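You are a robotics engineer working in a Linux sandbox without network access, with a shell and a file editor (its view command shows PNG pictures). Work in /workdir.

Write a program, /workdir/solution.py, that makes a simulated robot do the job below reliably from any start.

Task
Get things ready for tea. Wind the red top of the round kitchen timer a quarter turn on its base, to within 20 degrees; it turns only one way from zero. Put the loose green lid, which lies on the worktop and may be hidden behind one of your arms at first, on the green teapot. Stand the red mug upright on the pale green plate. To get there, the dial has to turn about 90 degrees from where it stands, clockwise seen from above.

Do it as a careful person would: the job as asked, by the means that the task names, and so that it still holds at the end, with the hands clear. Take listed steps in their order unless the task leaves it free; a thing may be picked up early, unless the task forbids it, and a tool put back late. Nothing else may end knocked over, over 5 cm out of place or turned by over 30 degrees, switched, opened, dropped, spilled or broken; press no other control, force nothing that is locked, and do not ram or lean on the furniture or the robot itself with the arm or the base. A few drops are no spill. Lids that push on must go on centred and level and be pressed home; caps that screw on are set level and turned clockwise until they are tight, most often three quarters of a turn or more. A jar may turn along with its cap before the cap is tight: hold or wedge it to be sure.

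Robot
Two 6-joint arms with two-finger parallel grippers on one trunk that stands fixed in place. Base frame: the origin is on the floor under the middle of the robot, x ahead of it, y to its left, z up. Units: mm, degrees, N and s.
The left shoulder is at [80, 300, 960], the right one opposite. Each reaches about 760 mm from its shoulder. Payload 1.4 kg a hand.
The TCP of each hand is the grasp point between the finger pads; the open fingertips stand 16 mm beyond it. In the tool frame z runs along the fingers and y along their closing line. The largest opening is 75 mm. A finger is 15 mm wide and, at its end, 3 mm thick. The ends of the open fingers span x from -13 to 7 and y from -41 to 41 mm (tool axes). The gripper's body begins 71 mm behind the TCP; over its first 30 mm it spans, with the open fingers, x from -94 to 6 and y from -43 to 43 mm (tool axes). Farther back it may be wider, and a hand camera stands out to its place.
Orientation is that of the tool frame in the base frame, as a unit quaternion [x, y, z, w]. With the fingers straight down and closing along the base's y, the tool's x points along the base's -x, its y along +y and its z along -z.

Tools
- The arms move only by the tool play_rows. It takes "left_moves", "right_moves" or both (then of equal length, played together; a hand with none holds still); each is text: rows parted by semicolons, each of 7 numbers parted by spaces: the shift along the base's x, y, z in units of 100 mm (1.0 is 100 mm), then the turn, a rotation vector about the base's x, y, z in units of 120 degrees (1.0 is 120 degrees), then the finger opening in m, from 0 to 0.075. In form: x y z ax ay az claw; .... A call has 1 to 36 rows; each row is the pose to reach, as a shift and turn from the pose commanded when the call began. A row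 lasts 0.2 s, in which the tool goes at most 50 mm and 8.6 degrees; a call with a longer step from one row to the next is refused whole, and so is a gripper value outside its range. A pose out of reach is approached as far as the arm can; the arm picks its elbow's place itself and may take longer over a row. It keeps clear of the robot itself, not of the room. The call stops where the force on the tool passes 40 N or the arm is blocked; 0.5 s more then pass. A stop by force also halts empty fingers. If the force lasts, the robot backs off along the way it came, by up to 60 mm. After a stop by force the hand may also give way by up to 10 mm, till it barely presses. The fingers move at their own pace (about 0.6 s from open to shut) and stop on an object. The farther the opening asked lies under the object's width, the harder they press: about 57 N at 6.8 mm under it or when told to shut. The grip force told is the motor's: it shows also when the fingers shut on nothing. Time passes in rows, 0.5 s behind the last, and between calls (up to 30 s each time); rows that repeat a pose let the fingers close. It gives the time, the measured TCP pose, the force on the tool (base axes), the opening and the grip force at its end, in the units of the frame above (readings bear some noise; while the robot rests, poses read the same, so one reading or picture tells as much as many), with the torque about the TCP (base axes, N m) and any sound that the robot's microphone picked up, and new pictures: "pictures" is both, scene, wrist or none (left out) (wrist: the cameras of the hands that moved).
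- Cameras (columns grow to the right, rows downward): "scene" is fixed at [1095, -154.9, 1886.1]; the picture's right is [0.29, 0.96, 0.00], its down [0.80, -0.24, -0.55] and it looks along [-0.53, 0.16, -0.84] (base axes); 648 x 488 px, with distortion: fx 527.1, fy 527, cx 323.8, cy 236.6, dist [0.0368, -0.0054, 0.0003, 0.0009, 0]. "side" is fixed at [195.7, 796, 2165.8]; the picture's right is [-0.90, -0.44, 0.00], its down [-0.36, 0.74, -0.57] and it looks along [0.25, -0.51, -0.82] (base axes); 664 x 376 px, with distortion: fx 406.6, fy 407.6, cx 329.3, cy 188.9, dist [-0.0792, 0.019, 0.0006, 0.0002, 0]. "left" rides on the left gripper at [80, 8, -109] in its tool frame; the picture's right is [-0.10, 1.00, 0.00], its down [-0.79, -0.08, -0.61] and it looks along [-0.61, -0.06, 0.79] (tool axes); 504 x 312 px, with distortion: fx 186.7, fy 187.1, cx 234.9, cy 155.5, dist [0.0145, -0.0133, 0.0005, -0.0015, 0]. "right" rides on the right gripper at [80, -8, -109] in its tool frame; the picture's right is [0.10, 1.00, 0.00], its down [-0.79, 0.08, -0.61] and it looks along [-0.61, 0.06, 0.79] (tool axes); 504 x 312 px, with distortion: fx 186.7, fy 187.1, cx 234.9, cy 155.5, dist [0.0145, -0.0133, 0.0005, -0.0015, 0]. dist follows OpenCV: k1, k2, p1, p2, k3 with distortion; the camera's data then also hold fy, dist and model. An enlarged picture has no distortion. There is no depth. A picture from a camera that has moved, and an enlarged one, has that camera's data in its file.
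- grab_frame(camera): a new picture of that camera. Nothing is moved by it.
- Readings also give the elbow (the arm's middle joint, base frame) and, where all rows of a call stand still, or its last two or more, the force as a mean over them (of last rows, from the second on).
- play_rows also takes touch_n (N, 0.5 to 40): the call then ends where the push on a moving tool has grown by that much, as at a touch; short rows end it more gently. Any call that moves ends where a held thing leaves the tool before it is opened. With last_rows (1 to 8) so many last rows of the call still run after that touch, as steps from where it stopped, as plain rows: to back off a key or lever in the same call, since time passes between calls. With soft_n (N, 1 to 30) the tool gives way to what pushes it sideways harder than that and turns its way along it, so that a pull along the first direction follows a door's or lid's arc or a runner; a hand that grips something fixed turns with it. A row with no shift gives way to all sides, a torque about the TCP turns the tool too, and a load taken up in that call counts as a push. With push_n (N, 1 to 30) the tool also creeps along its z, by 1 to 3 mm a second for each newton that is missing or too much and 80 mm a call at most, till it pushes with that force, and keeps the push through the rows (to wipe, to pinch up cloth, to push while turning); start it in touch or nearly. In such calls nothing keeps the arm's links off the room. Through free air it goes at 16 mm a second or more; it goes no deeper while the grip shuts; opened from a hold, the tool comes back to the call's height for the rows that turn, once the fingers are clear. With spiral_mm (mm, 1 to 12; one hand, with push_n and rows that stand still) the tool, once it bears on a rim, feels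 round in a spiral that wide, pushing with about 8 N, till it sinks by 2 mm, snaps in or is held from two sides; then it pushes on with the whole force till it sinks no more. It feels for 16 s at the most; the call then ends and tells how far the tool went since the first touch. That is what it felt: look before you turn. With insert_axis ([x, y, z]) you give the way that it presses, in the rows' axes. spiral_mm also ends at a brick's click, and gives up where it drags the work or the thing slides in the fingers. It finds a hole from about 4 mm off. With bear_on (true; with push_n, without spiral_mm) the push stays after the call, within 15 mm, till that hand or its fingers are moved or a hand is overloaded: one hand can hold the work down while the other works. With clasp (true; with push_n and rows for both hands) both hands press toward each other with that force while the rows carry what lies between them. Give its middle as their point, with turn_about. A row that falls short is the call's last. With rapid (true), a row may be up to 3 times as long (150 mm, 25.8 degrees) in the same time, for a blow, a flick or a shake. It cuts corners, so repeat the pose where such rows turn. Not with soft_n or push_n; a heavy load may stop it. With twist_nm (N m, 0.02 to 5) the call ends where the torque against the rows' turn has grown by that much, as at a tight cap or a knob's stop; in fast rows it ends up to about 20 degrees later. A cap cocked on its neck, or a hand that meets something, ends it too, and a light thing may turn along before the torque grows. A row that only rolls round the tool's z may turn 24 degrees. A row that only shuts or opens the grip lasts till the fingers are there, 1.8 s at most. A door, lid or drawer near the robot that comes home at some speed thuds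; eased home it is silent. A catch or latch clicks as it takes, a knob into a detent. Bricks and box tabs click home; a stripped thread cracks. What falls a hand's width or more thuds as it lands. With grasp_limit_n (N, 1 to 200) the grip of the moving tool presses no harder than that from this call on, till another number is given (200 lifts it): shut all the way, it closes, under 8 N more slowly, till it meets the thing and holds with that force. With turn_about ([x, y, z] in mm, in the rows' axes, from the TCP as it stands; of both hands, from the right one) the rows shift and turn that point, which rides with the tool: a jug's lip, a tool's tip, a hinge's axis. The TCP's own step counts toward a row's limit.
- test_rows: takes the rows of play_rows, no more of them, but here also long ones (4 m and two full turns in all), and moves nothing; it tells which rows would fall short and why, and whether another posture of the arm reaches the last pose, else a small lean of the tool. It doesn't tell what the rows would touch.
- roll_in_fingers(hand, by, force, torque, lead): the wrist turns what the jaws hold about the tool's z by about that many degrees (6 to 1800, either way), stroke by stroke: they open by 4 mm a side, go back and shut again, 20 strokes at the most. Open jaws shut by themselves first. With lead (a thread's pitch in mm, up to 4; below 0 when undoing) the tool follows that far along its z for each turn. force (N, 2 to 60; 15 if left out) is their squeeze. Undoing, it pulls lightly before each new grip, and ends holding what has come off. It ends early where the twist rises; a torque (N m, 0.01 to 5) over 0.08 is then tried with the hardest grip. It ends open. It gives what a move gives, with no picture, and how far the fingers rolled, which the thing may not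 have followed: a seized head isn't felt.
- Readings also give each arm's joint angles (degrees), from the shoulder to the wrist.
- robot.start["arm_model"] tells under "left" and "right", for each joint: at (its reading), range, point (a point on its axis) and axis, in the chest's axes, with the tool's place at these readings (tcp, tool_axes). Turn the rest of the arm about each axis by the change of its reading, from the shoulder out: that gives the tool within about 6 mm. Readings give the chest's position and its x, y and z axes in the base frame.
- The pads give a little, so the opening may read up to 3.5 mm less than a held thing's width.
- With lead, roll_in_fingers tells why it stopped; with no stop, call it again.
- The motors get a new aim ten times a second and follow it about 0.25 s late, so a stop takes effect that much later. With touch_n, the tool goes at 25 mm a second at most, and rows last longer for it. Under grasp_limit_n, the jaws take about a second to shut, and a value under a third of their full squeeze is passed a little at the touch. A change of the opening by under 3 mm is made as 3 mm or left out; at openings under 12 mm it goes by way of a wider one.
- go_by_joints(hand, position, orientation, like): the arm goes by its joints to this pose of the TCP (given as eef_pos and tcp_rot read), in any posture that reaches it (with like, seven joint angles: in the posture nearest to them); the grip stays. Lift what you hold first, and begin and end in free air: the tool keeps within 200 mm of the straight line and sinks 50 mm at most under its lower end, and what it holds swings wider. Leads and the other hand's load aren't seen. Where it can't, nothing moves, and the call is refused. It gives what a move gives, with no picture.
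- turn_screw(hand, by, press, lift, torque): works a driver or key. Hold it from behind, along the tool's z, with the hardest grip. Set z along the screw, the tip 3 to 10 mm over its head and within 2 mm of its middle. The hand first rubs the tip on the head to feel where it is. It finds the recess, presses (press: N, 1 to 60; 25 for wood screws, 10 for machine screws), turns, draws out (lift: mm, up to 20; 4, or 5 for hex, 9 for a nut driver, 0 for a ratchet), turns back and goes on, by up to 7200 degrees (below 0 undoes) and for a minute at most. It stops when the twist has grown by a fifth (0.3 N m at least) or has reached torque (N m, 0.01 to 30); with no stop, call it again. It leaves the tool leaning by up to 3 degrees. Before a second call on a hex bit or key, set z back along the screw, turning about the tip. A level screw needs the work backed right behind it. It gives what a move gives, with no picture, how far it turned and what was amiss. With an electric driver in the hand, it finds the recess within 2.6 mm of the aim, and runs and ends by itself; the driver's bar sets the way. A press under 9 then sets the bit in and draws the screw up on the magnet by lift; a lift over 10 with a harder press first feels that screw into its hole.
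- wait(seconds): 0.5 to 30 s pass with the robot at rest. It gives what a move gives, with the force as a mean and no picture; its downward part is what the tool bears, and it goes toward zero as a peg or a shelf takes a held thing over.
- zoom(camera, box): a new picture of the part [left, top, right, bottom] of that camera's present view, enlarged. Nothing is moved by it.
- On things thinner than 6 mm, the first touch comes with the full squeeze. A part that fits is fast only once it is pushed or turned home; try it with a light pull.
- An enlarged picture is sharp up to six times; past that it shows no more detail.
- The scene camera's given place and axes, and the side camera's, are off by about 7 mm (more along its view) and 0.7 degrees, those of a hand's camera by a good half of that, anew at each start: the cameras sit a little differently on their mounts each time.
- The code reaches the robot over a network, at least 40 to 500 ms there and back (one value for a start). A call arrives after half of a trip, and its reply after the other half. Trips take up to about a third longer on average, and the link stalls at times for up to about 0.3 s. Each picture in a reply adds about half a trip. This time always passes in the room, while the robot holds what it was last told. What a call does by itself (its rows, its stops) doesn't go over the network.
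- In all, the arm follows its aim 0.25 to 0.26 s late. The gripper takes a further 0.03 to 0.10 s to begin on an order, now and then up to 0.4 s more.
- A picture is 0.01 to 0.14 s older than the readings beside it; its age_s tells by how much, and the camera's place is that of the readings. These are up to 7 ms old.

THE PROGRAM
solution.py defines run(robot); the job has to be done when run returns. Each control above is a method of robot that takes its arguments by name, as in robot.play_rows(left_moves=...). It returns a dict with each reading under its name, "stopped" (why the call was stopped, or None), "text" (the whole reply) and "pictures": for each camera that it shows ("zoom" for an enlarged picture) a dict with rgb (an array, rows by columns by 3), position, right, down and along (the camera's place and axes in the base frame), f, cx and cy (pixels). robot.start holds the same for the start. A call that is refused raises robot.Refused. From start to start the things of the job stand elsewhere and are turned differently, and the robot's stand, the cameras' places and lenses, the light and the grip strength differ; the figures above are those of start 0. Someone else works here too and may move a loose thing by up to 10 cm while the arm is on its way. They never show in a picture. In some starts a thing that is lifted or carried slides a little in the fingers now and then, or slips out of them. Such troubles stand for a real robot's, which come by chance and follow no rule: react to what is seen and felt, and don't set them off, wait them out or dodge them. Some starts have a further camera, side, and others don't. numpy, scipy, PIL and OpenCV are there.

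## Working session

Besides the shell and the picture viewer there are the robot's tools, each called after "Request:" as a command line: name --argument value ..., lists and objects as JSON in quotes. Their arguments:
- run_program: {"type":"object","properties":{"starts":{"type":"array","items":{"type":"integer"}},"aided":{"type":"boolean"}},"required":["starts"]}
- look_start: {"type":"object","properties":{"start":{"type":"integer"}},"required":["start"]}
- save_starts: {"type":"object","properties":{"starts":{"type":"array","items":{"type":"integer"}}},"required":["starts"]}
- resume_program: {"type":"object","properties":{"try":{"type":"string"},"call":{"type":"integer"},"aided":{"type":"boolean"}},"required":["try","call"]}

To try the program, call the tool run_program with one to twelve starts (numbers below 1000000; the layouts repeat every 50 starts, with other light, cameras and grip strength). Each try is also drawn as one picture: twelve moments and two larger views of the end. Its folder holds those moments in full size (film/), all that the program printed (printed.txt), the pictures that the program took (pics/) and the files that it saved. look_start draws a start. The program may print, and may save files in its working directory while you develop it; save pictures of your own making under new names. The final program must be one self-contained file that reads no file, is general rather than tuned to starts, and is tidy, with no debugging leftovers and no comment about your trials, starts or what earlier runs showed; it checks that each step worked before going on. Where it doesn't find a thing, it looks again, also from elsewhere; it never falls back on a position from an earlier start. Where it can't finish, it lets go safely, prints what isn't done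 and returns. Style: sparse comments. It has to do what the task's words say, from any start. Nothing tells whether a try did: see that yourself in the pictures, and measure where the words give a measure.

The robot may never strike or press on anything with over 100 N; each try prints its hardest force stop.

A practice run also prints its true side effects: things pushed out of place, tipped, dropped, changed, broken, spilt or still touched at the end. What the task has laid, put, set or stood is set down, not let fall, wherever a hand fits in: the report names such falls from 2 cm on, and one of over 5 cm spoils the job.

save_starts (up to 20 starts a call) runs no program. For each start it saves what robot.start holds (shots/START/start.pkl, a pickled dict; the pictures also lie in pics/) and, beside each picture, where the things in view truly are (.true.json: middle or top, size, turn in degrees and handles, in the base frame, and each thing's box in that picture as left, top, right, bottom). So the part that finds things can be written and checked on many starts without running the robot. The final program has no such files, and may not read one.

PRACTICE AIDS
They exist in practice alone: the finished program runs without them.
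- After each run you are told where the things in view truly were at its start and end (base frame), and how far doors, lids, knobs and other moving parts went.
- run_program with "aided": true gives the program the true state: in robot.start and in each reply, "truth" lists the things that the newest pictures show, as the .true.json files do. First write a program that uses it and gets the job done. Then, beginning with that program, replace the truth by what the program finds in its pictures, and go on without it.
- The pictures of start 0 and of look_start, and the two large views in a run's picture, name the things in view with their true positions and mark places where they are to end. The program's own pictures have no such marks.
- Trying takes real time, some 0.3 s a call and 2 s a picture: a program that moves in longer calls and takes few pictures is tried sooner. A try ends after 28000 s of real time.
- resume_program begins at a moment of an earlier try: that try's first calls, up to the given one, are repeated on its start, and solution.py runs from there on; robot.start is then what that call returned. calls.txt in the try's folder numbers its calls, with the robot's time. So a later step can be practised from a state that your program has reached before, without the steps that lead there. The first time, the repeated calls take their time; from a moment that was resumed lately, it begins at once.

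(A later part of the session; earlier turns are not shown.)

```bash
cd /workdir && cat src/d_arm.py src/e_plan.py
```

```text
JOINTS = [0, 1, 3, 4, 5, 6]
STIFFNESS = np.radians([80.0, 80.0, 80.0, 10.0, 10.0, 10.0])  # N m per degree
FRICTION_LAG = np.array([0.15, 0.7, 0.5, 0.45, 0.27, 0.2])
# A fading to and fro of the joints that hardly moves the tool and leaves them in the middle of their friction.
WIGGLE = np.outer([3.0, -2.6, 2.2, -1.9, 1.6, -1.3, 1.05, -0.8, 0.55, 0.0], [0.15, 0.7, -1.2, 0.55, 0.25, 0.25])
AS_READ = np.zeros(9)
SIDEWAYS = [6, 7]
OPEN = 75.0


def paced(rows, durations):
    """The rows after the first, drawn out so that each step lasts at least its duration, in rows."""
    clock = np.r_[0, np.cumsum(np.maximum(durations, 1.0))]
    at = np.linspace(0, clock[-1], int(np.ceil(clock[-1] - 0.1)) + 1)[1:]
    return np.stack([np.interp(at, clock, column) for column in rows.T], 1)


def hand_rot(yaw, pitch):
    """Fingers toward yaw, raised by pitch from straight down, closing on a level line."""
    yaw, pitch = np.broadcast_arrays(np.asarray(yaw, float), np.asarray(pitch, float))
    return turn(yaw[..., None] * UP) @ turn(pitch[..., None] * [0, -1, 0]) @ np.diag([-1.0, 1.0, -1.0])


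def hand_points(opening, tips=True):
    """Points on the fingers, the body and the camera, in the tool frame."""
    half = opening / 2
    tip = [(7, half + 3, 16), (-13, half + 3, 16), (6, half + 9, -8), (-35, half + 6, -8)]
    finger = [(6, half + 18, -32), (-58, half + 8, -32), (5, half + 27, -57), (-90, half + 10, -68)]
    body = [(x, y, z) for x in (8, -44, -94) for y in (15, 43) for z in (-72, -101)] + [(-8, 20, -140), (-44, 38, -140)]
    camera = [(x, 22, z) for x in (66, 96) for z in (-94, -128)] + [(30, 15, -105), (50, 15, -110)]
    points = np.array(tip * tips + finger + body + camera, float)
    return np.vstack([points, points * [1, -1, 1]])


class Arm:
    """One arm, moved by its joint angles.

    Its true pose follows from the read angles with offsets, learnt from what its camera sees: one for each
    joint, which leave the TCP of the first pose in place, and a shift, most of it the scene camera's error.
    Its aims lead the wanted angles by the friction's lag and the load's give.
    """

    def __init__(self, robot, side):
        self.robot, self.side = robot, side
        model, chest = robot.start["arm_model"][side], np.array(robot.start["chest position"])
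        axes = np.array(robot.start["chest axes"]).T
        self.at, self.limits = np.array(model["at"])[JOINTS], np.array(model["range"])[JOINTS]
        self.points = np.array(model["point"])[JOINTS] @ axes.T + chest
        self.axes = unit(np.array(model["axis"])[JOINTS] @ axes.T)
        self.tcp = axes @ model["tcp"] + chest
        self.tool = Rotation.from_matrix(axes @ np.array(model["tool_axes"]).T).as_matrix()
        self.offsets, self.doubt = AS_READ, np.diag(np.square([0.7, 0.7, 1.3, 3.3, 1.5, 2.5, 18, 18, 4]))
        self.opening, self.load, self.adrift = OPEN, 0.0, False
        self.read(robot.start)
        self.aim, self.last_look, self.last_place, self.camera = self.q, self.q, None, HandCamera(self)
        self.parked = self.solve([300.0, self.points[0][1], 1115.0], hand_rot(0, 55))[0][0]

    def read(self, reply):
        self.reading = (np.array(reply[self.side + "_eef_pos"], float),
                        Rotation.from_quat(reply[self.side + "_tcp_rot"]).as_matrix())
        self.width, self.clock = reply[self.side + "_gripper_width"], reply["clock"]
        self.q = self.solve(*self.reading, np.array(reply[self.side + "_joint angles"])[JOINTS], AS_READ)[0][0]

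    def forward(self, q, offsets=None):
        """Tool positions, orientations and Jacobians (joint by motion) for rows of joint angles."""
        offsets = self.offsets if offsets is None else offsets
        q = np.vstack([self.at, q]) + offsets[:6]
        rot, shift, points, axes = np.tile(UPRIGHT, (len(q), 1, 1)), np.zeros(3), [], []
        for j in range(6):
            points.append(rot @ self.points[j] + shift)
            axes.append(rot @ self.axes[j])
            rot = rot @ turn(np.outer(q[:, j] - self.at[j], self.axes[j]))
            shift = points[-1] - rot @ self.points[j]
        pos, points, axes = rot @ self.tcp + shift, np.stack(points, 1), np.stack(axes, 1)
        jac = np.concatenate([np.cross(axes, pos[:, None] - points), axes], 2)
        return pos[1:] - pos[0] + self.tcp + offsets[6:], rot[1:] @ self.tool, jac[1:]

    def pose(self):
        pos, rot, _ = self.forward(self.q)
        return pos[0], rot[0]

    def solve(self, pos, rot, seed=None, offsets=None):
        """Joint angles for rows of poses, and how far each stays from the joints' limits."""
        pos, rot = np.reshape(pos, (-1, 3)), np.reshape(rot, (-1, 3, 3))
        q = np.zeros((max(len(pos), len(rot)), 6)) + ([0.0, 30.0, 90.0, 20.0, 90.0, 0.0] if seed is None else seed)
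        if seed is None:
            q[:, 0] = bearing(self.tcp - self.points[0]) + self.at[0] - bearing(pos - self.points[0])
        weights = np.array([1, 1, 1, 200, 200, 200.0])
        for _ in range(20):
            p, r, jac = self.forward(q, offsets)
            error = np.hstack([pos - p, np.radians(turn_of(rot @ r.swapaxes(1, 2)))]) * weights
            if np.abs(error).max() < 0.02:
                break
            jac = jac * weights
            step = np.degrees(np.linalg.solve(jac @ jac.swapaxes(1, 2) + 25 * np.eye(6), jac @ error[..., None]))[..., 0]
            q = q + step * np.minimum(1.0, 25.0 / (np.abs(step).max(1, keepdims=True) + 1e-9))
        return q, np.where(np.abs(error).max(1) < 0.5, self.margin(q), -90.0)

    def margin(self, q):
        return np.minimum(q - self.limits[:, 0], self.limits[:, 1] - q).min(-1)

    def truly(self, q):
        """The angles that the joints take where these are read, and their margins."""
        return self.solve(*self.forward(q, np.r_[self.offsets[:6], 0, 0, self.offsets[8]])[:2], q, AS_READ)

    def reach(self, pos, rot):
        """Joint angles for poses, and the degrees they leave to the limits and a stretched elbow."""
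        q, margin = self.solve(pos, rot)
        true_q, true_margin = self.truly(q)
        return q, np.min([margin, true_margin, 0.3 * (q[:, 2] - 12.0), 0.3 * (true_q[:, 2] - 12.0)], 0)

    def learn(self, seen, up, place, lean):
        """Set the offsets so that a point seen comes to its place and, to within lean degrees, what is seen as up is up.

        Returns how far sideways the point lies off its place, where that is more than the arm can be wrong by.
        """
        moved = min(np.abs(self.q - self.last_look).max(), 40.0)
        self.doubt += np.diag(np.square([0.03 + 0.003 * moved] * 6 + [1.5 + 0.08 * moved] * 2 + [1.0 + 0.03 * moved]))
        self.doubt[SIDEWAYS, SIDEWAYS] += self.astray(place) ** 2 - self.astray() ** 2
        self.last_look, self.last_place = self.q, place
        (pos, _), _, (jac, first) = self.forward([self.q, self.at])
        shifts = np.radians(jac[:, :3] - first[:, :3] + np.cross(jac[:, 3:], seen - pos))
        effect = np.block([[shifts.T, np.eye(3)], [np.cross(jac[:, 3:], up).T[:2], np.zeros((2, 3))]])
        miss = np.r_[place - seen, -np.degrees(up[:2])]
        spread = effect @ self.doubt @ effect.T + np.diag(np.square([0.5, 0.5, 0.5, lean, lean]))
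        if flat(miss) > 5 + 2.5 * np.sqrt(spread[:2, :2].trace() / 2):
            return (seen - place) * [1, 1, 0]
        gain = self.doubt @ effect.T @ np.linalg.inv(spread)
        self.offsets = self.offsets + gain @ miss
        self.doubt -= gain @ effect @ self.doubt
        return None

    def forget(self):
        """Let the next thing seen set the sideways offsets anew."""
        self.doubt[SIDEWAYS, SIDEWAYS] = 60.0 ** 2

    def unsure(self):
        """By how many degrees the hand may be pitched otherwise than known."""
        return np.sqrt(self.doubt[1:4, 1:4].sum())

    def astray(self, place=None):
        """By how many mm the hand may be off sideways, also from things near a place: the scene camera's error varies."""
        far = 0.0 if place is None or self.last_place is None else flat(place - self.last_place)
        return np.sqrt(self.doubt[SIDEWAYS, SIDEWAYS].mean() + (0.03 * far) ** 2)

    def give(self, q, down, twist=0.0):
        """How far the joints' aims must lead for the tool to press down (N) and twist (N m)."""
        jac = self.forward(q)[2]
        return (-np.reshape(down, (-1, 1)) * jac[..., 2] / 1000 + np.reshape(twist, (-1, 1)) * jac[..., 5]) / STIFFNESS

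    def line(self, pos, rot, step=25.0, part=1.0):
        """Joint rows for a straight move, or the first part of it, that sets out and arrives gently."""
        p, r = self.pose()
        swing = turn_of(rot @ r.T)
        share = part * ease(part * max(np.linalg.norm(pos - p) / step, np.linalg.norm(swing) / 6.0))
        q, margin = self.solve(p + share * (pos - p), turn(share * swing) @ r, self.q)
        if margin.min() < 0:
            raise Outdated("a pose is out of reach")
        return q

    def sweep(self, start, end, step=42.0):
        """Joint rows for a move by the joints."""
        p, r, _ = self.forward(start + np.linspace(0, 1, 9)[:, None] * (end - start))
        shift = np.linalg.norm(np.diff(p, axis=0), axis=1).max()
        swing = np.linalg.norm(turn_of(r[1:] @ r[:-1].swapaxes(1, 2)), axis=1).max()
        return start + ease(8 * max(shift, 6.0 * swing) / step) * (end - start)

    def go(self, pos, rot, step=25.0, part=1.0):
        self.play(self.line(pos, rot, step, part))

    def settle(self, pos, rot, step=25.0):
        """Come to rest right at a pose in free air. A sag that is left is taken as load."""
        for _ in range(3):
            self.play(self.line(pos, rot, step), wiggle=True)
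            miss = pos - self.pose()[0]
            if np.linalg.norm(miss) < 2.2:
                return
            if miss[2] < -10 and not self.load:
                raise Trouble(f"the {self.side} hand has come down on something")
            lift = np.radians(self.give(self.q, -1.0)[0]) @ self.forward(self.q)[2][0, :, 2]
            self.load += 0.7 * miss[2] / lift if self.load else 0.0

    def set_down(self, pos, rot):
        """Lower the load to a pose, then hand its weight over by a straight push that doesn't drag it."""
        path = self.line(pos, rot, step=6.0)
        press = np.r_[np.zeros(len(path)), np.linspace(0, self.load + 2.0, 6)[1:]]
        path = np.vstack([path, np.tile(path[-1], (5, 1))])
        self.play(path, self.give(path, press))

    def rise(self, height, step=15.0):
        """Straight up, and toward the shoulder only as far as the reach demands."""
        pos, rot = self.pose()
        goals = pos + height * UP - np.outer(np.arange(0, 60, 4), heading(bearing(pos - self.points[0])))
        self.go(goals[np.argmax(self.reach(goals, rot)[1] > 0)], rot, step)

    def wait(self):
        self.read(self.robot.wait(seconds=0.5))

    def grip(self, opening, **options):
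        self.opening = opening
        self.send(self.aim, **options)

    def play(self, path, lead=0.0, wiggle=False):
        """Follow rows of joint angles. A nearly straight elbow is moved slowly, or the hand strays from its reading."""
        path = np.vstack([self.q, path])
        stretch = 1 / np.sin(np.radians(np.maximum([path[:, 2], self.truly(path)[0][:, 2]], 15.0) / 2))
        durations = np.abs(np.diff(stretch)).max(0) / 0.09
        lead, path = paced(np.vstack([np.zeros(6), lead + 0 * path[1:]]), durations), paced(path, durations)
        aims = path + FRICTION_LAG * np.clip(np.diff(np.vstack([self.q, path]), axis=0) / 0.1, -1, 1) + lead
        aims = np.vstack([aims, path[-1] + WIGGLE]) if wiggle else aims
        self.send(aims + self.give(aims, -self.load))

    def send(self, aims, **options):
        aims = np.clip(np.vstack([self.aim, aims]), self.limits[:, 0] + 0.5, self.limits[:, 1] - 0.5)
        p, r, _ = self.forward(aims, AS_READ)
        parts = np.ceil(np.maximum(np.linalg.norm(np.diff(p, axis=0), axis=1) / 48.0,
                                   np.linalg.norm(turn_of(r[1:] @ r[:-1].swapaxes(1, 2)), axis=1) / 8.2) + 1e-9)
        aims = np.vstack([np.linspace(a, b, int(n) + 1)[1:] for a, b, n in zip(aims, aims[1:], parts)])
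        for first in range(0, len(aims), 36):
            p, r, _ = self.forward(np.vstack([self.aim, aims[first:first + 36]]), AS_READ)
            rows = np.c_[(p[1:] - p[0]) / 100, turn_of(r[1:] @ r[0].T) / 120, np.full(len(p) - 1, self.opening / 1000)]
            text = ";".join(" ".join(f"{v:.6f}" for v in row) for row in rows)
            reply = self.robot.play_rows(**{self.side + "_moves": text}, **options)
            self.read(reply)
            self.aim = aims[first:first + 36][-1]
            if reply["stopped"] or any("out of reach" in key for key in reply):
                self.aim, self.adrift = self.q, True
                raise Trouble(f"the {self.side} arm stopped: {reply['stopped'] or 'out of reach'}")

    def take_up(self, q):
        """Go to these joint angles by the robot's own means, after which the aim is known exactly."""
        (pos,), (rot,), _ = self.forward(q, AS_READ)
        self.read(self.robot.go_by_joints(hand=self.side, position=pos.tolist(), like=np.insert(q, 2, 0.0).tolist(),
                                          orientation=Rotation.from_matrix(rot).as_quat().tolist()))
        self.aim, self.adrift = q, False


# Upright cylinders that enclose each thing: offset toward its handle, radius and top.
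BULK = {
    "timer": [(0, 32, 62)],
    "lid": [(0, 43, 20), (0, 11, 40)],
    "pot": [(0, 70, 98), (0, 57, 112), (0, 45, 119), (80, 11, 104), (97, 12, 104), (114, 13, 92),
            (-80, 20, 66), (-100, 17, 92), (-119, 14, 121)],
    "mug": [(0, 39, 95), (50, 9, 88), (68, 9, 82)],
    "plate": [(0, 100, 20)],
}
Cargo = namedtuple("Cargo", "base seat play lean opening squeeze widths slide weight sides pitches best_pitch above lifted bulk")
CARGO = {
    "lid": Cargo(base="pot", seat=109.0, play=5.0, lean=2.8, opening=44.0, squeeze=30, widths=(8, 23), slide=12, weight=0.8, sides=(0,),
                 pitches=np.r_[12:36:4, 36:67:2].astype(float), best_pitch=44, above=32.0, lifted=LIFTED_LID, bulk=ring(43, 0, 12)),
    "mug": Cargo(base="plate", seat=9.0, play=20.0, lean=6.0, opening=44.0, squeeze=45, widths=(1.5, 14), slide=33, weight=3.0, sides=(1, -1),
                 pitches=np.arange(15.0, 61, 3), best_pitch=28, above=42.0, lifted=SHAPES["mug"],
                 bulk=np.vstack([ring(39, 0, 12), ring(70, 20, 16)])),
}
LONGEST_STROKE = 55.0
OVER_SEAT = 25.0


class Thing:
    """Where a thing is, and for every fifth degree of bearing what speaks for its handle pointing there."""

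    def __init__(self, pos):
        self.pos, self.handle = pos, np.zeros(72)

    @property
    def yaw(self):
        return 5.0 * np.argmax(self.handle + 0.5 * (np.roll(self.handle, 1) + np.roll(self.handle, -1)))

    @property
    def on_worktop(self):
        return self.pos[2] == WORKTOP


def obstacles(things, without=None):
    rows = [(0.0, 0.0, 0.0, 0.0)]
    for name, thing in things.items():
        for offset, radius, top in BULK[name] if name != without else ():
            rows.append((*(thing.pos + offset * heading(thing.yaw))[:2], radius, thing.pos[2] + top))
    return np.array(rows)


def placed(pos, rot, points):
    return points @ np.reshape(rot, (-1, 3, 3)).swapaxes(1, 2) + np.reshape(pos, (-1, 1, 3))


def clearance(pos, rot, points, cylinders):
    """The least gap from points that ride with the tool to the cylinders and the worktop, for rows of poses."""
    at = placed(pos, rot, points)
    aside = np.linalg.norm(at[:, :, None, :2] - cylinders[:, :2], axis=-1) - cylinders[:, 2]
    above = at[:, :, None, 2] - cylinders[:, 3]
    gap = np.where((aside > 0) & (above > 0), np.hypot(aside, above), np.maximum(aside, above)).min((1, 2))
    return np.minimum(gap, at[..., 2].min(1) - WORKTOP)


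def shortfall(value, wanted, least):
    """A cost that begins where value falls under wanted, and forbids less than least."""
    return np.where(value < least, np.inf, (np.maximum(wanted - value, 0.0) / (wanted - least)) ** 2)


def grid(*axes):
    return [axis.ravel() for axis in np.meshgrid(*axes, indexing="ij")]


def yaws_at(arm, place, spread):
    return bearing(place - arm.points[0]) + np.arange(spread, -spread - 1, -5.0)


def grip_offset(name, yaw, pitch, side=0):
    """From a thing's foot to the TCP that holds the dial, the lid's knob, or the mug's rim on the given side."""
    if name == "timer":  # the fingertips must stay clear of the base
        return 42.5 * UP + 3.0 * heading(yaw) - hand_rot(yaw, pitch) @ [7.0, 0.0, 15.0]
    if name == "lid":
        return 36.2 * UP - hand_rot(yaw, pitch) @ [-0.5, 0.0, 5.0]
    sin, cos = np.sin(np.radians(pitch))[..., None], np.cos(np.radians(pitch))[..., None]
    depth = np.minimum((22.0 * cos - 7.0) / sin, 13.0)
    ahead = ((depth * sin + 7.0) / cos - 13.5) / 2
    return 35.3 * heading(yaw + 90.0 * side) + (95.0 - depth) * UP + ahead * heading(yaw)


def pose_cost(arm, pos, rot, above, points, cylinders):
    margin = np.minimum(arm.reach(pos, rot)[1], arm.reach(pos + above * UP, rot)[1] + 1)
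    return 1.5 * shortfall(margin, 8, 1.0) + 3 * shortfall(clearance(pos, rot, points, cylinders), 24, 4)


def plan_stroke(arms, things, wanted):
    """Arm, pitch, first yaw and size of the best clockwise stroke on the dial."""
    place, best, pitches = things["timer"].pos, (np.inf, None), np.arange(10.0, 65, 3)
    for arm in arms:
        yaws = yaws_at(arm, place, 90)
        pitch, yaw = grid(pitches, yaws)
        pos, rot = place + grip_offset("timer", yaw, pitch), hand_rot(yaw, pitch)
        q = arm.reach(pos, rot)[0]
        cost = pose_cost(arm, pos, rot, 36.0, hand_points(OPEN), obstacles(things, "timer"))
        cost += shortfall(arm.margin(q + arm.give(q, np.full(len(q), 10.0))), 6, 2) + ((pitch - 46) / 20) ** 2
        for strokes in range(int(np.ceil(wanted / LONGEST_STROKE)), int(wanted / 10) + 2):
            windows = sliding_window_view(cost.reshape(len(pitches), -1), int(np.ceil(wanted / strokes / 5)) + 1, axis=1)
            total = windows.max(2) + 0.3 * windows.mean(2) + 0.5 * strokes
            i, j = np.unravel_index(total.argmin(), total.shape)
            if total[i, j] < best[0]:
                best = (total[i, j], (arm, pitches[i], yaws[j], wanted / strokes))
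    if best[1] is None:
        raise Trouble("no hand can get at the timer")
    return best[1]


def plan_peek(arms, things, side):
    """Arm and joint angles of a pose that shows the timer's base from about this bearing, or None."""
    off, swing, far, dip = grid(np.arange(-50.0, 51, 10), np.arange(-32.0, 33, 16), [150.0, 200, 250], [20.0, 30, 40])
    place, rays = things["timer"].pos + 27 * UP, far[:, None] * (heading(side + off) + np.outer(np.tan(np.radians(dip)), UP))
    free = np.min([clearance(place + share * rays, UPRIGHT, np.zeros((1, 3)), obstacles(things, "timer"))
                   for share in np.linspace(0.1, 0.9, 9)], 0)
    rot, best = hand_rot(side + off + 180 + swing, 75 - dip), (np.inf, None)
    for arm in arms:
        pos = place + rays - rot @ arm.camera.lens()[0]
        q, margin = arm.reach(pos, rot)
        cost = shortfall(clearance(pos, rot, hand_points(arm.opening), obstacles(things)), 55, 35) + shortfall(free, 15, 3)
        cost += shortfall(margin, 14, 2 + 2 * arm.unsure()) + (off / 30) ** 2 + (swing / 40) ** 2 + (far / 300) ** 2
        if cost.min() < best[0]:
            best = (cost.min(), (arm, q[cost.argmin()]))
    return best[1]


def seat_of(name, things):
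    return things[CARGO[name].base].pos + CARGO[name].seat * UP


def put_pose(seat, yaw, tip, grasp):
    """The tool's pose that brings a thing held at grasp (its foot and its up in the tool frame) onto its seat.

    The thing is level, or has its far side raised by tip where the arm reaches no farther.
    """
    foot, up = grasp
    across = unit(np.cross(up, [0.0, 0.0, 1.0]))
    rot = turn(np.multiply.outer(yaw, UP)) @ turn(np.multiply.outer(tip, [0, -1, 0])) @ [np.cross(across, up), across, up]
    return seat + 0.7 * np.multiply.outer(tip, UP) - rot @ foot, rot


def put_costs(arm, things, name, grasp, seat):
    """Yaws for setting a held thing on a seat, and what each costs."""
    yaw, tip = grid(yaws_at(arm, seat, 60), np.arange(0.0, 10, 3))
    cost = pose_cost(arm, *put_pose(seat, yaw, tip, grasp), OVER_SEAT, hand_points(CARGO[name].opening, False),
                     obstacles(things, name))
    return yaw, cost + (wrap(yaw - bearing(seat - arm.points[0])) / 70) ** 2 + tip / 4


def plan_take(arms, things, name):
    """Arm, pitch, yaw and side of the best grasp from which the thing can be set on its seat."""
    thing, cargo, best = things[name], CARGO[name], (np.inf, None)
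    for arm, side in itertools.product(arms, cargo.sides):
        pitch, yaw = grid(cargo.pitches, yaws_at(arm, thing.pos, 75))
        offset, rot = grip_offset(name, yaw, pitch, side), hand_rot(yaw, pitch)
        cost = pose_cost(arm, thing.pos + offset, rot, cargo.above, hand_points(cargo.opening, name == "mug"),
                         obstacles(things, name))
        cost += (wrap(yaw - bearing(thing.pos - arm.points[0])) / 70) ** 2 + ((pitch - cargo.best_pitch) / 14) ** 2
        if name == "mug":
            cost += 2 * shortfall(np.abs(wrap(yaw + 90 * side - thing.yaw)), 100, 50)
        cheapest = [np.where(pitch == p, cost, np.inf).argmin() for p in cargo.pitches]
        for k in sorted(cheapest, key=cost.__getitem__):
            if cost[k] < best[0]:
                grasp = -offset[k] @ rot[k], rot[k][2]
                total = cost[k] + put_costs(arm, things, name, grasp, seat_of(name, things))[1].min()
                if total < best[0]:
                    best = (total, (arm, pitch[k], yaw[k], side))
    if best[1] is None:
        raise Trouble(f"no hand can take the {name} to its place")
    return best[1]


def plan_put(arm, things, name, grasp, seat):
    yaw, cost = put_costs(arm, things, name, grasp, seat)
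    if np.isinf(cost.min()):
        raise Trouble(f"the {name} can't be set on its place as it is held")
    return yaw[cost.argmin()]


def plan_slide(arm, things, foot, radius):
    """The least sideways shift that brings a thing just gripped out from under what overhangs it."""
    (pos, rot), cylinders = arm.pose(), obstacles(things)
    shifts = np.vstack([ring(r, 0, 16) for r in (0, 12, 24, 36, 48, 60)])
    tall = cylinders[cylinders[:, 3] > foot[2] + 30]
    gaps = [np.min(flat((foot + share * shifts)[:, None] - tall[:, :3]) - tall[:, 2] - radius, 1, initial=10.0)
            for share in (0.0, 0.3, 1.0)]
    room = clearance(pos + shifts, rot, hand_points(arm.width, False), cylinders)
    cost = 0.2 * flat(shifts) - gaps[2] + 5 * np.maximum(gaps[0] - gaps[1], 0) + 2 * np.maximum(min(room[0], 12) - room, 0)
    return shifts[np.where(arm.reach(pos + shifts + 6 * UP, rot)[1] > 0, cost, np.inf).argmin()]


def plan_vantage(arm, things, name, pos, rot):
    """Joint angles of a roomy pose that shows a thing, with a free line from there to the given pose."""
    yaw, points, cylinders = bearing(rot[:, 2]), hand_points(arm.opening), obstacles(things)
    up, back, dip = grid(np.arange(0.0, 181, 12), np.arange(0.0, 181, 15), [0, 8, 16, 24])
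    ways = [(pos + share * (np.outer(up, UP) - np.outer(back, heading(yaw))),
             turn(np.outer(share * dip, heading(yaw + 90))) @ rot) for share in (1.0, 0.75, 0.5, 0.3, 0.15, 0.0)]
    gaps = [clearance(p, r, points, cylinders) for p, r in ways]
    q, margin = arm.reach(*ways[0])
    eye, axes = arm.camera.lens()
    rays = (things[name].pos + SHAPES[name].points[::6] - ways[0][0][:, None]) @ ways[0][1] - eye
    at_tips = eye + rays * (14.0 - eye[2]) / np.maximum(rays[..., 2:], 1.0)
    masked = (at_tips[..., 0] < 15) & (np.abs(at_tips[..., 1]) > arm.opening / 2 - 8)
    hidden = np.maximum(ramp(np.abs(rays @ axes[1]) / np.maximum(rays @ axes[2], 1.0), 0.62, 0.9), masked).mean(1)
    astray = arm.astray(things[name].pos)
    cost = (1 + arm.unsure()) * shortfall(margin, 7 + 3.3 * arm.unsure(), 0.5) + 4 * hidden
    cost += 3 * shortfall(gaps[0], 32 + 2.5 * astray, 10 + 1.5 * astray)
    cost += 2 * shortfall(np.min(gaps, 0) - np.minimum(gaps[-1], 20.0), 0, -6)
    cost += (up / 150) ** 2 + (back / 150) ** 2 + (dip / 30) ** 2
    if np.isinf(cost.min()):
        raise Trouble(f"there is no room to look at the {name}")
    return q[cost.argmin()]


def plan_route(arm, goal, points, cylinders, room, step):
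    """Joint rows to the goal by the lowest way that keeps so much room."""
    def raised(q, level):
        lifts = np.arange(np.clip(q[1] + 35, 1, 35))  # leaning farther back, the wrist would near the shoulder's axis
        steps = np.minimum(q + np.outer(lifts, [0, -1, 0, 1, 0, 0]), np.maximum(q, arm.limits[:, 1] - 4))
        high = placed(*arm.forward(steps)[:2], points)[..., 2].min(1) >= level
        return steps[high.argmax() if high.any() else -1]

    for level in np.arange(WORKTOP + 20, WORKTOP + 230, 10):
        way = [arm.q, raised(arm.q, level), raised(goal, level), goal]
        if clearance(*arm.forward(np.linspace(way[1], way[2], 25))[:2], points, cylinders).min() >= room:
            break
    return np.vstack([arm.sweep(a, b, step) for a, b in zip(way, way[1:]) if np.abs(a - b).max() > 0.01] + [goal])
```

```bash
cd /workdir && cat src/c_vision.py; cat build.sh ed.py; cat dev_shim.py
```

```text
class View:
    """A picture with its camera, which may be set right by a turn and a shift."""

    def __init__(self, pic, shift=0.0, rot=UPRIGHT):
        self.rgb = np.asarray(pic["rgb"], np.float32)
        self.eye = rot @ np.asarray(pic["position"], float) + shift
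        self.axes = np.array([pic["right"], pic["down"], pic["along"]], float) @ rot.T
        self.f = np.array([pic["f"], pic.get("fy", pic["f"])], float)
        self.centre = np.array([pic["cx"], pic["cy"]], float)
        self.dist = np.asarray(pic.get("dist", np.zeros(5)), float)
        self.size = np.array(self.rgb.shape[1::-1])
        self.clear = np.ones(self.rgb.shape[:2], np.uint8)
        log = np.log(cv2.GaussianBlur(self.rgb, (0, 0), 0.8) + 12.0)
        self.tones = np.dstack([log[..., 0] - log[..., 1], log[..., 2] - log[..., 1], 0.5 * log.mean(2)])

    def project(self, points):
        d = (points - self.eye) @ self.axes.T
        depth = np.maximum(d[..., 2], 1.0)
        x, y = np.clip(d[..., 0] / depth, -2, 2), np.clip(d[..., 1] / depth, -2, 2)
        k1, k2, p1, p2, k3 = self.dist
        r2 = x * x + y * y
        k = 1 + r2 * (k1 + r2 * (k2 + r2 * k3))
        xy = [x * k + 2 * p1 * x * y + p2 * (r2 + 2 * x * x), y * k + p1 * (r2 + 2 * y * y) + 2 * p2 * x * y]
        return np.stack(xy, -1) * self.f + self.centre

    def scale(self, point):
        return self.f[0] / max((point - self.eye) @ self.axes[2], 1.0)

    def hide(self, points, margin):
        """Leave out what lies behind these points' hull, and margin mm around it."""
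        hull = cv2.convexHull(np.round(self.project(points)).astype(np.int32))
        cv2.fillConvexPoly(self.clear, hull, 0)
        cv2.polylines(self.clear, [hull], True, 0, int(np.clip(2 * margin * self.scale(points.mean(0)), 1, 100)))

    def holds(self, px):
        at = np.clip(px, 0, self.size - 1).astype(int)
        return np.all((px >= 1) & (px <= self.size - 2), -1) & (self.clear[at[..., 1], at[..., 0]] > 0)

    def sample(self, px, image=None):
        image, px = self.tones if image is None else image, px.astype(np.float32)
        return cv2.remap(image, px[..., 0], px[..., 1], cv2.INTER_LINEAR, borderMode=cv2.BORDER_REPLICATE)


def likeness(tones, colour):
    red, blue, light = tones[..., 0], tones[..., 1], tones[..., 2]
    if colour == "red":
        return ramp(red + 0.8 * blue, 0.08, 0.3)
    if colour == "green":
        return ramp(-red - 0.35 * blue, 0.08, 0.22)
    if colour == "pale":
        return np.minimum(ramp(-red - 0.7 * blue, 0.08, 0.17), ramp(-red, -0.1, 0.0)) * ramp(light, 2.1, 2.3)
    return ramp(-light, -2.35, -2.05)


def beyond(inner, outer, colour):
    """Whether the outer tones lie off the thing: of another colour, or in a dark hollow of a green one."""
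    hollow = ramp(inner[..., 2] - outer[..., 2], 0.2, 0.4) if colour == "green" else 0.0
    return np.maximum(1.0 - likeness(outer, colour), hollow)


def edges(view, px, normals, span, colour):
    """Offset and strength of the best edge within span pixels along each normal."""
    step = max(span / 12.0, 0.5)
    reach, width = int(np.ceil(span / step)), max(int(round(max(span / 4.0, 1.5) / step)), 2)
    offsets = np.arange(-reach - 2 * width, reach + 2 * width + 1) * step
    line = view.sample(px[:, None] + normals[:, None] * offsets[:, None])
    total = np.concatenate([np.zeros_like(line[:, :1]), np.cumsum(line, 1)], 1)
    i = np.arange(2 * reach + 1) + 2 * width
    inner, outer = (total[:, i] - total[:, i - width]) / width, (total[:, i + width + 1] - total[:, i + 1]) / width
    deep = (total[:, i] - total[:, i - 2 * width]) / (2 * width)
    far = (total[:, i + 2 * width + 1] - total[:, i + width + 1]) / width
    gate = (0.25 + 0.75 * likeness(deep, colour)) * (0.4 + 0.6 * beyond(deep, far, colour))
    strength = np.linalg.norm(inner - outer, axis=2) * gate
    score = strength * (1.0 - 0.4 * (offsets[i] / span) ** 2)
    best = score.argmax(1)
    close = offsets[i][best, None] + np.linspace(-1, 1, 9) * max(2.5, 1.5 * step)
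    rgb = view.sample(px[:, None] + normals[:, None] * close[..., None], view.rgb)
    slope = np.maximum((np.diff(rgb, axis=1) * (rgb[:, -1:] - rgb[:, :1])).sum(2), 1e-3) ** 2
    return (slope * (close[:, 1:] + close[:, :-1])).sum(1) / (2 * slope.sum(1)), strength[np.arange(len(px)), best]


class Fit:
    def __init__(self, pos, rot, support=0.0):
        self.pos, self.rot, self.support, self.score = pos, rot, support, 0.0

    def worth(self):
        return self.support * (0.3 + self.score)


def fit_outline(view, shape, pos, rot, slack, spans=(6, 4, 3, 2, 1.5, 1.5)):
    """Move the thing onto its edges. slack: how far x, y, z (mm) and the two tilts (deg) may be off."""
    middle, change = pos + rot @ shape.middle, np.zeros(5)
    prior = np.diag(1.0 / np.square(slack))

    def pose(v):
        tilted = turn([v[3], v[4], 0.0]) @ rot
        return middle + v[:3] - tilted @ shape.middle, tilted

    def place(points, v):
        p, r = pose(v)
        return points @ r.T + p

    for span_mm in spans:
        points, normals = shape.outline(view, *pose(change))
        px = view.project(place(points, change))
        seen = view.holds(px)
        if seen.sum() < 12:
            return Fit(pos, rot)
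        scale = view.scale(middle + change[:3])
        span = max(span_mm * scale, 2.5 * shape.blur * scale, 2.5)
        found, strength = edges(view, px[seen], normals[seen], span, shape.colour)
        jac = np.stack([((view.project(place(points, change + 0.1 * e)) - px) * normals).sum(1)[seen] / 0.1
                        for e in np.eye(5)], 1)
        step, noise = np.zeros(5), max(0.5 * span, 1.2 * scale)
        for tolerance in (1.0, 0.6, 0.4, 0.3):
            miss = found - jac @ step
            weight = ramp(strength, 0.02, 0.12) / (1 + (miss / (tolerance * span)) ** 2) ** 2 / noise ** 2
            info = (jac.T * weight) @ jac + prior
            step = np.linalg.solve(info, jac.T @ (weight * found) - prior @ change)
        change += step
    good = (np.abs(found - jac @ step) < max(shape.blur * scale, 1.2)) & (strength > 0.04)
    return Fit(*pose(change), good.sum() / max(seen.sum(), shape.shown * len(seen)))


def scan(view, shape, places, rot=UPRIGHT):
    """How well the thing's colour ends at its outline, for each of some neighbouring places."""
    here = places.mean(0)
    points, normals = shape.outline(view, here, rot, COARSE)
    out = normals @ view.axes[:2] @ rot
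    near, far = max(0.05 * shape.radius, 1.2 / view.scale(here)), max(0.22 * shape.radius, 2.5 / view.scale(here))
    solid = ~shape.in_mouth(rot.T @ (view.eye - here), points - far * out)
    total = count = 0.0
    for width in (near, far):
        inner, outer = (view.project(places[:, None] + (points + s * width * out)[solid] @ rot.T) for s in (-1, 1))
        seen = view.holds(inner) & view.holds(outer)
        inner, outer = view.sample(inner), view.sample(outer)
        total = total + (likeness(inner, shape.colour) * beyond(inner, outer, shape.colour) * seen).sum(1)
        count = count + seen.sum(1)
    return total / np.maximum(count, 1.6 * shape.shown * solid.sum())


def likely_places(view, shape, low, high):
    """Up to three places on the worktop between two corners where the thing may stand, with their scores."""
    step, places, scores = max(5.0, shape.radius / 9), [], []
    xs, ys = (np.array_split(np.arange(a, b, step), np.ceil((b - a) / 130)) for a, b in zip(low, high))
    for x, y in itertools.product(xs, ys):
        tile = np.stack(np.meshgrid(x, y, [WORKTOP]), -1).reshape(-1, 3)
        tile = tile[view.holds(view.project(tile + shape.middle))]
        if len(tile):
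            places.append(tile)
            scores.append(scan(view, shape, tile))
    if not places:
        return []
    places, scores, peaks = np.vstack(places), np.concatenate(scores), []
    while len(peaks) < 3 and scores.max() > 0.2:
        peaks.append((places[scores.argmax()], scores.max()))
        scores = np.where(flat(places - peaks[-1][0]) < shape.radius, 0.0, scores)
    return peaks


def places_round(view, pos, aside, up, deep):
    """A grid of places about pos: across the view, up and down, and along the view."""
    ahead, step = unit((pos - view.eye) * [1, 1, 0]), 3.0 if aside < 60 else 5.0
    ranges = [np.arange(-int(r / s), int(r / s) + 1) * s for r, s in ((aside, step), (up, step), (deep, 2 * step))]
    return pos + np.stack(np.meshgrid(*ranges), -1).reshape(-1, 3) @ np.array([np.cross(UP, ahead), UP, ahead])


def locate(view, shape, pos, rot, window, tilt):
    """The best fit within a window (aside, up, deep, mm) about pos, tilted by some tilt degrees at most.

    A fit close to the expected pose is preferred.
    """
    best = fit_outline(view, shape, pos, rot, [4, 4, 4, tilt / 2, tilt / 2], (3.5, 2.5, 2, 1.5, 1.5))
    best.score = scan(view, shape, best.pos[None], best.rot)[0]
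    if best.support > 0.85:
        return best
    places = places_round(view, pos, *window)
    score, to_beat = scan(view, shape, places, rot), 1.2 * best.worth()
    for _ in range(4):
        k = score.argmax()
        if score[k] < 0.12 or best.support > 0.85:
            break
        fit = fit_outline(view, shape, places[k], rot, [15, 15, 15, tilt, tilt],
                          np.r_[0.16 * shape.radius, 0.12 * shape.radius, 0.08 * shape.radius, 3, 2, 1.5, 1.5])
        fit.score = scan(view, shape, fit.pos[None], fit.rot)[0]
        if fit.worth() > to_beat:
            best, to_beat = fit, fit.worth()
        score = np.where(np.linalg.norm(places - places[k], axis=1) < 16, 0.0, score)
    return best


def read_handle(view, shape, fit):
    """For every fifth degree of bearing, how much the picture speaks for the handle pointing there."""
    line = shape.handle[:, :1] * heading(np.arange(0.0, 360, 5))[:, None] + shape.handle[:, 1:] * UP
    px = view.project(line @ fit.rot.T + fit.pos)
    body = cv2.convexHull(view.project(shape.points @ fit.rot.T + fit.pos).astype(np.float32))
    off = np.array([[cv2.pointPolygonTest(body, tuple(u), True) for u in row] for row in px]) < -2 * view.scale(fit.pos)
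    return ((likeness(view.sample(px), shape.colour) - 0.4) * (off & view.holds(px))).mean(1)


def unroll(view, fit, heights):
    """The timer's side at these heights and every degree of bearing, and how well each degree shows."""
    out = heading(np.arange(360.0))
    points = (31.0 * out + heights[:, None, None] * UP) @ fit.rot.T + fit.pos
    px = view.project(points)
    facing = (unit((view.eye - points[0]) * [1, 1, 0]) * out).sum(1)
    return view.sample(px), ramp(facing, 0.25, 0.6) * view.holds(px).all(0)


def printed_scale():
    """The numbers and long ticks on the dial, by height and degree. The 30 is lost in the label's seam."""
    scale = np.zeros((20, 360), np.float32)
    scale[15:, ::30] = 0.7
    for minutes in (0, 10, 20, 40, 50):
        ink = cv2.putText(np.zeros((100, 200), np.uint8), str(minutes), (10, 80), cv2.FONT_HERSHEY_SIMPLEX, 2.5, 255, 7)
        x, y, w, h = cv2.boundingRect(ink)
        half = 4 * len(str(minutes))
        number = cv2.resize(ink[y:y + h, x:x + w], (2 * half - 1, 12), interpolation=cv2.INTER_AREA)
        scale[2:14, 6 * minutes + np.arange(1 - half, half)] = number / 255
    return scale


def read_dial(view, fit):
    """For each bearing, how well the picture agrees with the dial's zero pointing there."""
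    def smooth(band):
        return cv2.GaussianBlur(np.tile(band, 3), (0, 0), 1.0)[:, 360:720]

    tones, shows = unroll(view, fit, 50.2 - 0.5 * np.arange(20))
    light = tones[..., 2]
    paper = cv2.medianBlur(np.tile(cv2.dilate(np.percentile(light, 80, axis=0)[None].astype(np.float32), np.ones((1, 7))), 3), 5)
    ink = smooth(np.maximum(paper[:, 360:720] - light, 0.0))[2:]
    ink -= (ink * shows).sum(1, keepdims=True) / (shows.sum() + 1e-6)
    scale = smooth(printed_scale())[2:]
    scales = np.stack([np.roll(scale, k, 1) for k in range(360)])
    scales -= (scales * shows).sum(2, keepdims=True) / (shows.sum() + 1e-6)
    spread = np.sqrt((scales ** 2 * shows).sum((1, 2)) * (ink ** 2 * shows).sum())
    return (scales * ink * shows).sum((1, 2)) / (spread + 1e-6)


def read_mark(view, fit):
    """For each bearing, how much a thin red line stands out on the base."""
    tones, shows = unroll(view, fit, np.linspace(24.0, 30.0, 7))
    red = np.median(tones[..., 0] + 0.5 * tones[..., 1], axis=0)
    beside = np.maximum(np.roll(red, 6), np.roll(red, -6))
    return (red - beside) * (shows > 0.3)


class Camera:
    def __init__(self, robot, name):
        self.robot, self.name, self.first = robot, name, robot.start["pictures"][name]

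    def view(self, pic):
        return View(pic)

    def whole(self):
        return self.view(self.robot.grab_frame(camera=self.name)["pictures"][self.name])

    def close_up(self, points, margin):
        """An enlarged view of these points and margin mm around them."""
        lens = self.view(self.first)
        px, margin = lens.project(points), margin * lens.scale(points.mean(0))
        low = np.clip(px.min(0) - margin, 0, lens.size - 40)
        high = np.clip(px.max(0) + margin, low + 40, lens.size)
        return self.view(self.robot.zoom(camera=self.name, box=[int(v) for v in (*low, *high)])["pictures"]["zoom"])


class HandCamera(Camera):
    """Its views are placed by the hand's true pose, and leave out the fingers."""

    def __init__(self, arm):
        super().__init__(arm.robot, arm.side)
        self.arm, self.first_reading, self.mount = arm, arm.reading, np.zeros(3)

    def view(self, pic, fingers=False):
        (read_pos, read_rot), (pos, rot) = self.first_reading if pic is self.first else self.arm.reading, self.arm.pose()
        view = View(pic, pos + rot @ (self.mount - read_rot.T @ read_pos), rot @ read_rot.T)
        finger = np.vstack([Fingers.edge, [(5, 65, -57), (-90, 37.5, -68)]]) + [0, (self.arm.width - OPEN) / 2, 0]
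        for side in () if fingers else (1, -1):
            view.hide(finger * [1, side, 1] @ rot.T + pos, 2.5)
        return view

    def lens(self):
        """The camera's place and axes in the tool frame."""
        view, (pos, rot) = self.view(self.first), self.arm.pose()
        return (view.eye - pos) @ rot, view.axes @ rot

    def calibrate(self):
        """Find from the open fingers how the camera sits on its mount."""
        pic = self.robot.zoom(camera=self.name, box=[150, 110, 325, 215])["pictures"]["zoom"]
        pos, rot = self.arm.pose()
        fit = locate(self.view(pic, fingers=True), Fingers(), pos, rot, (9, 9, 12), 0.01)
        if fit.support > 0.75:
            self.mount += (pos - fit.pos) @ rot
        return fit.support > 0.75
cd /workdir; if [ "$1" = final ]; then cat src/[a-f]_*.py > solution.py; else cat src/[a-f]_*.py dev_shim.py > solution.py; fi; python -m py_compile solution.py
def sub(f,a,b,n=1):
    s=open(f).read(); assert s.count(a)>=1,(f,a)
    if n==1: assert s.count(a)==1,(f,a,s.count(a))
    open(f,'w').write(s.replace(a,b))
def between(f,a,b,new):
    s=open(f).read(); i=s.index(a); j=s.index(b,i+1) if b else len(s)
    open(f,'w').write(s[:i]+new+s[j:])
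A,B,C,D,P,J=['/workdir/src/'+x for x in ('a_head.py','b_shapes.py','c_vision.py','d_arm.py','e_plan.py','f_job.py')]


import pickle, time, traceback
np.set_printoptions(precision=1, suppress=True, linewidth=200)
OUT = open('trace.txt', 'w'); SIGHTS = []; MOVES = []
def say(*a): print(*a, file=OUT, flush=True)
class Logged:
    def __init__(s, robot):
        s.r = robot; s.start = robot.start; s.Refused = robot.Refused; s.n = 0; s.last = robot.start; s.pic = None
        s.T = {t['name']: t for t in robot.start.get('truth', [])}; s.fresh = set()
    def __getattr__(s, name):
        def call(**k):
            r = getattr(s.r, name)(**k); s.n += 1
            if 'clock' in r: s.last = r
            for p in r.get('pictures', {}).values(): s.pic = p
            for t in r.get('truth', []):
                o = s.T.get(t['name'])
                if o and t['name'] in NAMES.values() and np.linalg.norm(np.subtract(o['centre'], t['centre'])) > 1.5 and not (JOB[0].held and NAMES[JOB[0].held.name] == t['name']):
                    say('      TRUTH moved', t['name'], o['centre'], t['centre'], t.get('yaw'), t.get('tilt'))
                s.T[t['name']] = t
            extra = {a: b for a, b in r.items() if 'sound' in a or 'hear' in a or 'microphone' in a}
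            if extra or r.get('stopped') or any('out of reach' in x for x in r): say('      !!', s.n, name, r.get('stopped'), extra, [(x, r[x]) for x in r if 'reach' in x or 'width' in x])
            return r
        return call
NAMES = {'timer': 'kitchen timer', 'lid': 'teapot lid', 'pot': 'teapot', 'mug': 'mug', 'plate': 'side plate'}
JOB = []; LAST = [0]
def truth(name):
    t = JOB[0].robot.T.get(NAMES[name])
    if not t: return np.full(3, np.nan)
    c = np.array(t['centre']) + {'pot': 3, 'mug': -19}.get(name, 0) * heading(t['yaw']); c[2] -= t['size'][2] / 2
    return c
def tr(name):
    t = JOB[0].robot.T.get(NAMES[name], {}); return f"{truth(name)} yaw {t.get('yaw')} tilt {t.get('tilt')}"
def hook(cls, name):
    def deco(f):
        old = getattr(cls, name) if not isinstance(cls, dict) else cls[name]
        new = lambda *a, **k: f(old, *a, **k)
        if isinstance(cls, dict): cls[name] = new
        else: setattr(cls, name, new)
    return deco
def stamp(): return '%3d %5.1f' % (JOB[0].robot.n, JOB[0].robot.last['clock'])
@hook(Job, '__init__')
def _(old, s, r): JOB.append(s); old(s, r)
@hook(Arm, 'play')
def _(old, s, path, lead=0.0, wiggle=False):
    q0, p0 = s.q, s.pose()[0]; old(s, path, lead, wiggle); p = s.forward(path[-1])[0][0]
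    MOVES.append((s.side, q0, path, s.aim.copy(), s.q.copy(), s.load, wiggle))
    say(stamp(), '  play', s.side[0], len(path), 'by', p - p0, 'err', s.pose()[0] - p, 'q', s.q.round(), 'F', np.array(JOB[0].robot.last[s.side + '_force']), 'W' if wiggle else '', '%.1f' % s.load if s.load else '')
@hook(Arm, 'grip')
def _(old, s, o, **k): old(s, o, **k); say(stamp(), '  grip', o, '->', s.width, JOB[0].robot.last[s.side + '_finger_force'])
@hook(HandCamera, 'calibrate')
def _(old, s): ok = old(s); say(stamp(), 'mount', s.name, ok, s.mount); return ok
@hook(globals(), 'locate')
def _(old, view, shape, pos, rot, window, tilt):
    fit = old(view, shape, pos, rot, window, tilt); J = JOB[0]; name = next((k for k, v in SHAPES.items() if v is shape), 'lifted' if shape is LIFTED_LID else 'fingers')
    SIGHTS.append(dict(n=J.robot.n, name=name, rgb=view.rgb.astype(np.uint8), eye=view.eye, axes=view.axes, f=view.f, centre=view.centre, dist=view.dist, clear=view.clear,
                       args=(pos, rot, window, tilt), fit=(fit.pos, fit.rot, fit.support, fit.score), T=dict(J.robot.T), held=J.held and J.held.name,
                       arm=J.working and (J.working.side, J.working.pose(), J.working.q, J.working.width)))
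    say(stamp(), '  see', name, 'far' if tilt < .1 else 'wrist', 'off', fit.pos - pos, 'tilt', turn_of(fit.rot @ rot.T)[:2], 'sup %.2f score %.2f' % (fit.support, fit.score), 'WIDE' if window[0] > 60 else '')
    return fit
@hook(Job, 'confirm')
def _(old, s, camera, name, place):
    t = old(s, camera, name, place)
    say(stamp(), 'confirm', camera.name, name, place, t and (t.pos - truth(name), t.yaw, round(t.handle.max(), 2)), '| true', tr(name)); return t
@hook(Job, 'check_hold')
def _(old, s):
    old(s); h = s.held; b = CARGO[h.name].base
    if b in s.things: say(stamp(), '  hold', h.pos, 'tilt %.1f' % tilt_of(h.pose()[1]), 'to seat', h.pose()[0] - seat_of(h.name, s.things), '| true', truth(h.name) - truth(b) - CARGO[h.name].seat * UP, s.robot.T.get(NAMES[h.name], {}).get('tilt'))
@hook(Job, 'look')
def _(old, s, arm, name):
    r = old(s, arm, name); h = s.held
    if h: say(stamp(), '  look: to seat', h.pose()[0] - seat_of(h.name, s.things), '| true', truth(h.name) - truth(name) - CARGO[h.name].seat * UP, s.robot.T.get(NAMES[h.name], {}).get('tilt'), 'sup %.2f' % r[1].support)
    return r
@hook(Dial, 'read')
def _(old, s, sights, clock):
    old(s, sights, clock); T = JOB[0].robot.T
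    say(stamp(), 'DIAL', s.wound, 'zero', s.zero.argmax(), 'unchecked', s.unchecked, 'marks', np.array([read_mark(*x).max() for x in sights]), '| true', T.get('dial', {}).get('now'), 'base', T.get('kitchen timer', {}).get('yaw'))
for _n in ('plan_stroke', 'plan_take', 'plan_put', 'plan_slide'):
    @hook(globals(), _n)
    def _(old, *a):
        r = old(*a); t = old.__name__, [getattr(v, 'side', None) or round(float(v), 1) for v in (r if isinstance(r, tuple) else np.atleast_1d(r))]
        if LAST[0] != t: say(stamp(), *t); LAST[0] = t
        return r
@hook(Job, 'sits')
def _(old, s, name):
    r = old(s, name); b = CARGO[name].base
    say(stamp(), 'SITS', name, r, '| true', truth(name) - truth(b) - CARGO[name].seat * UP, s.robot.T.get(NAMES[name], {}).get('tilt')); return r
@hook(Job, 'recover')
def _(old, s, t): say(stamp(), 'RECOVER', type(t).__name__, t); print('recover', t); old(s, t)
_run = run
def run(robot):
    r = Logged(robot)
    try: _run(r)
    except Exception: say(traceback.format_exc()); raise
    finally:
        say(stamp(), 'END', *[k + ' ' + tr(k) for k in NAMES], r.T.get('dial', {}).get('now'))
        pickle.dump(SIGHTS, open('sights.pkl', 'wb')); pickle.dump(MOVES, open('moves.pkl', 'wb'))
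SCENE_SHIFT = np.array([0.0, 0, 0])
@hook(Camera, 'view')
def _(old, s, pic): return View(pic, SCENE_SHIFT)
@hook(Arm, 'forget')
def _(old, s): old(s); say(stamp(), 'FORGET', s.side, s.offsets); print('forget', s.side)
@hook(Arm, 'learn')
def _(old, s, *a):
    r = old(s, *a); say(stamp(), '  learn', s.side[0], s.offsets, '' if r is None else f'MOVED {r}'); return r
```

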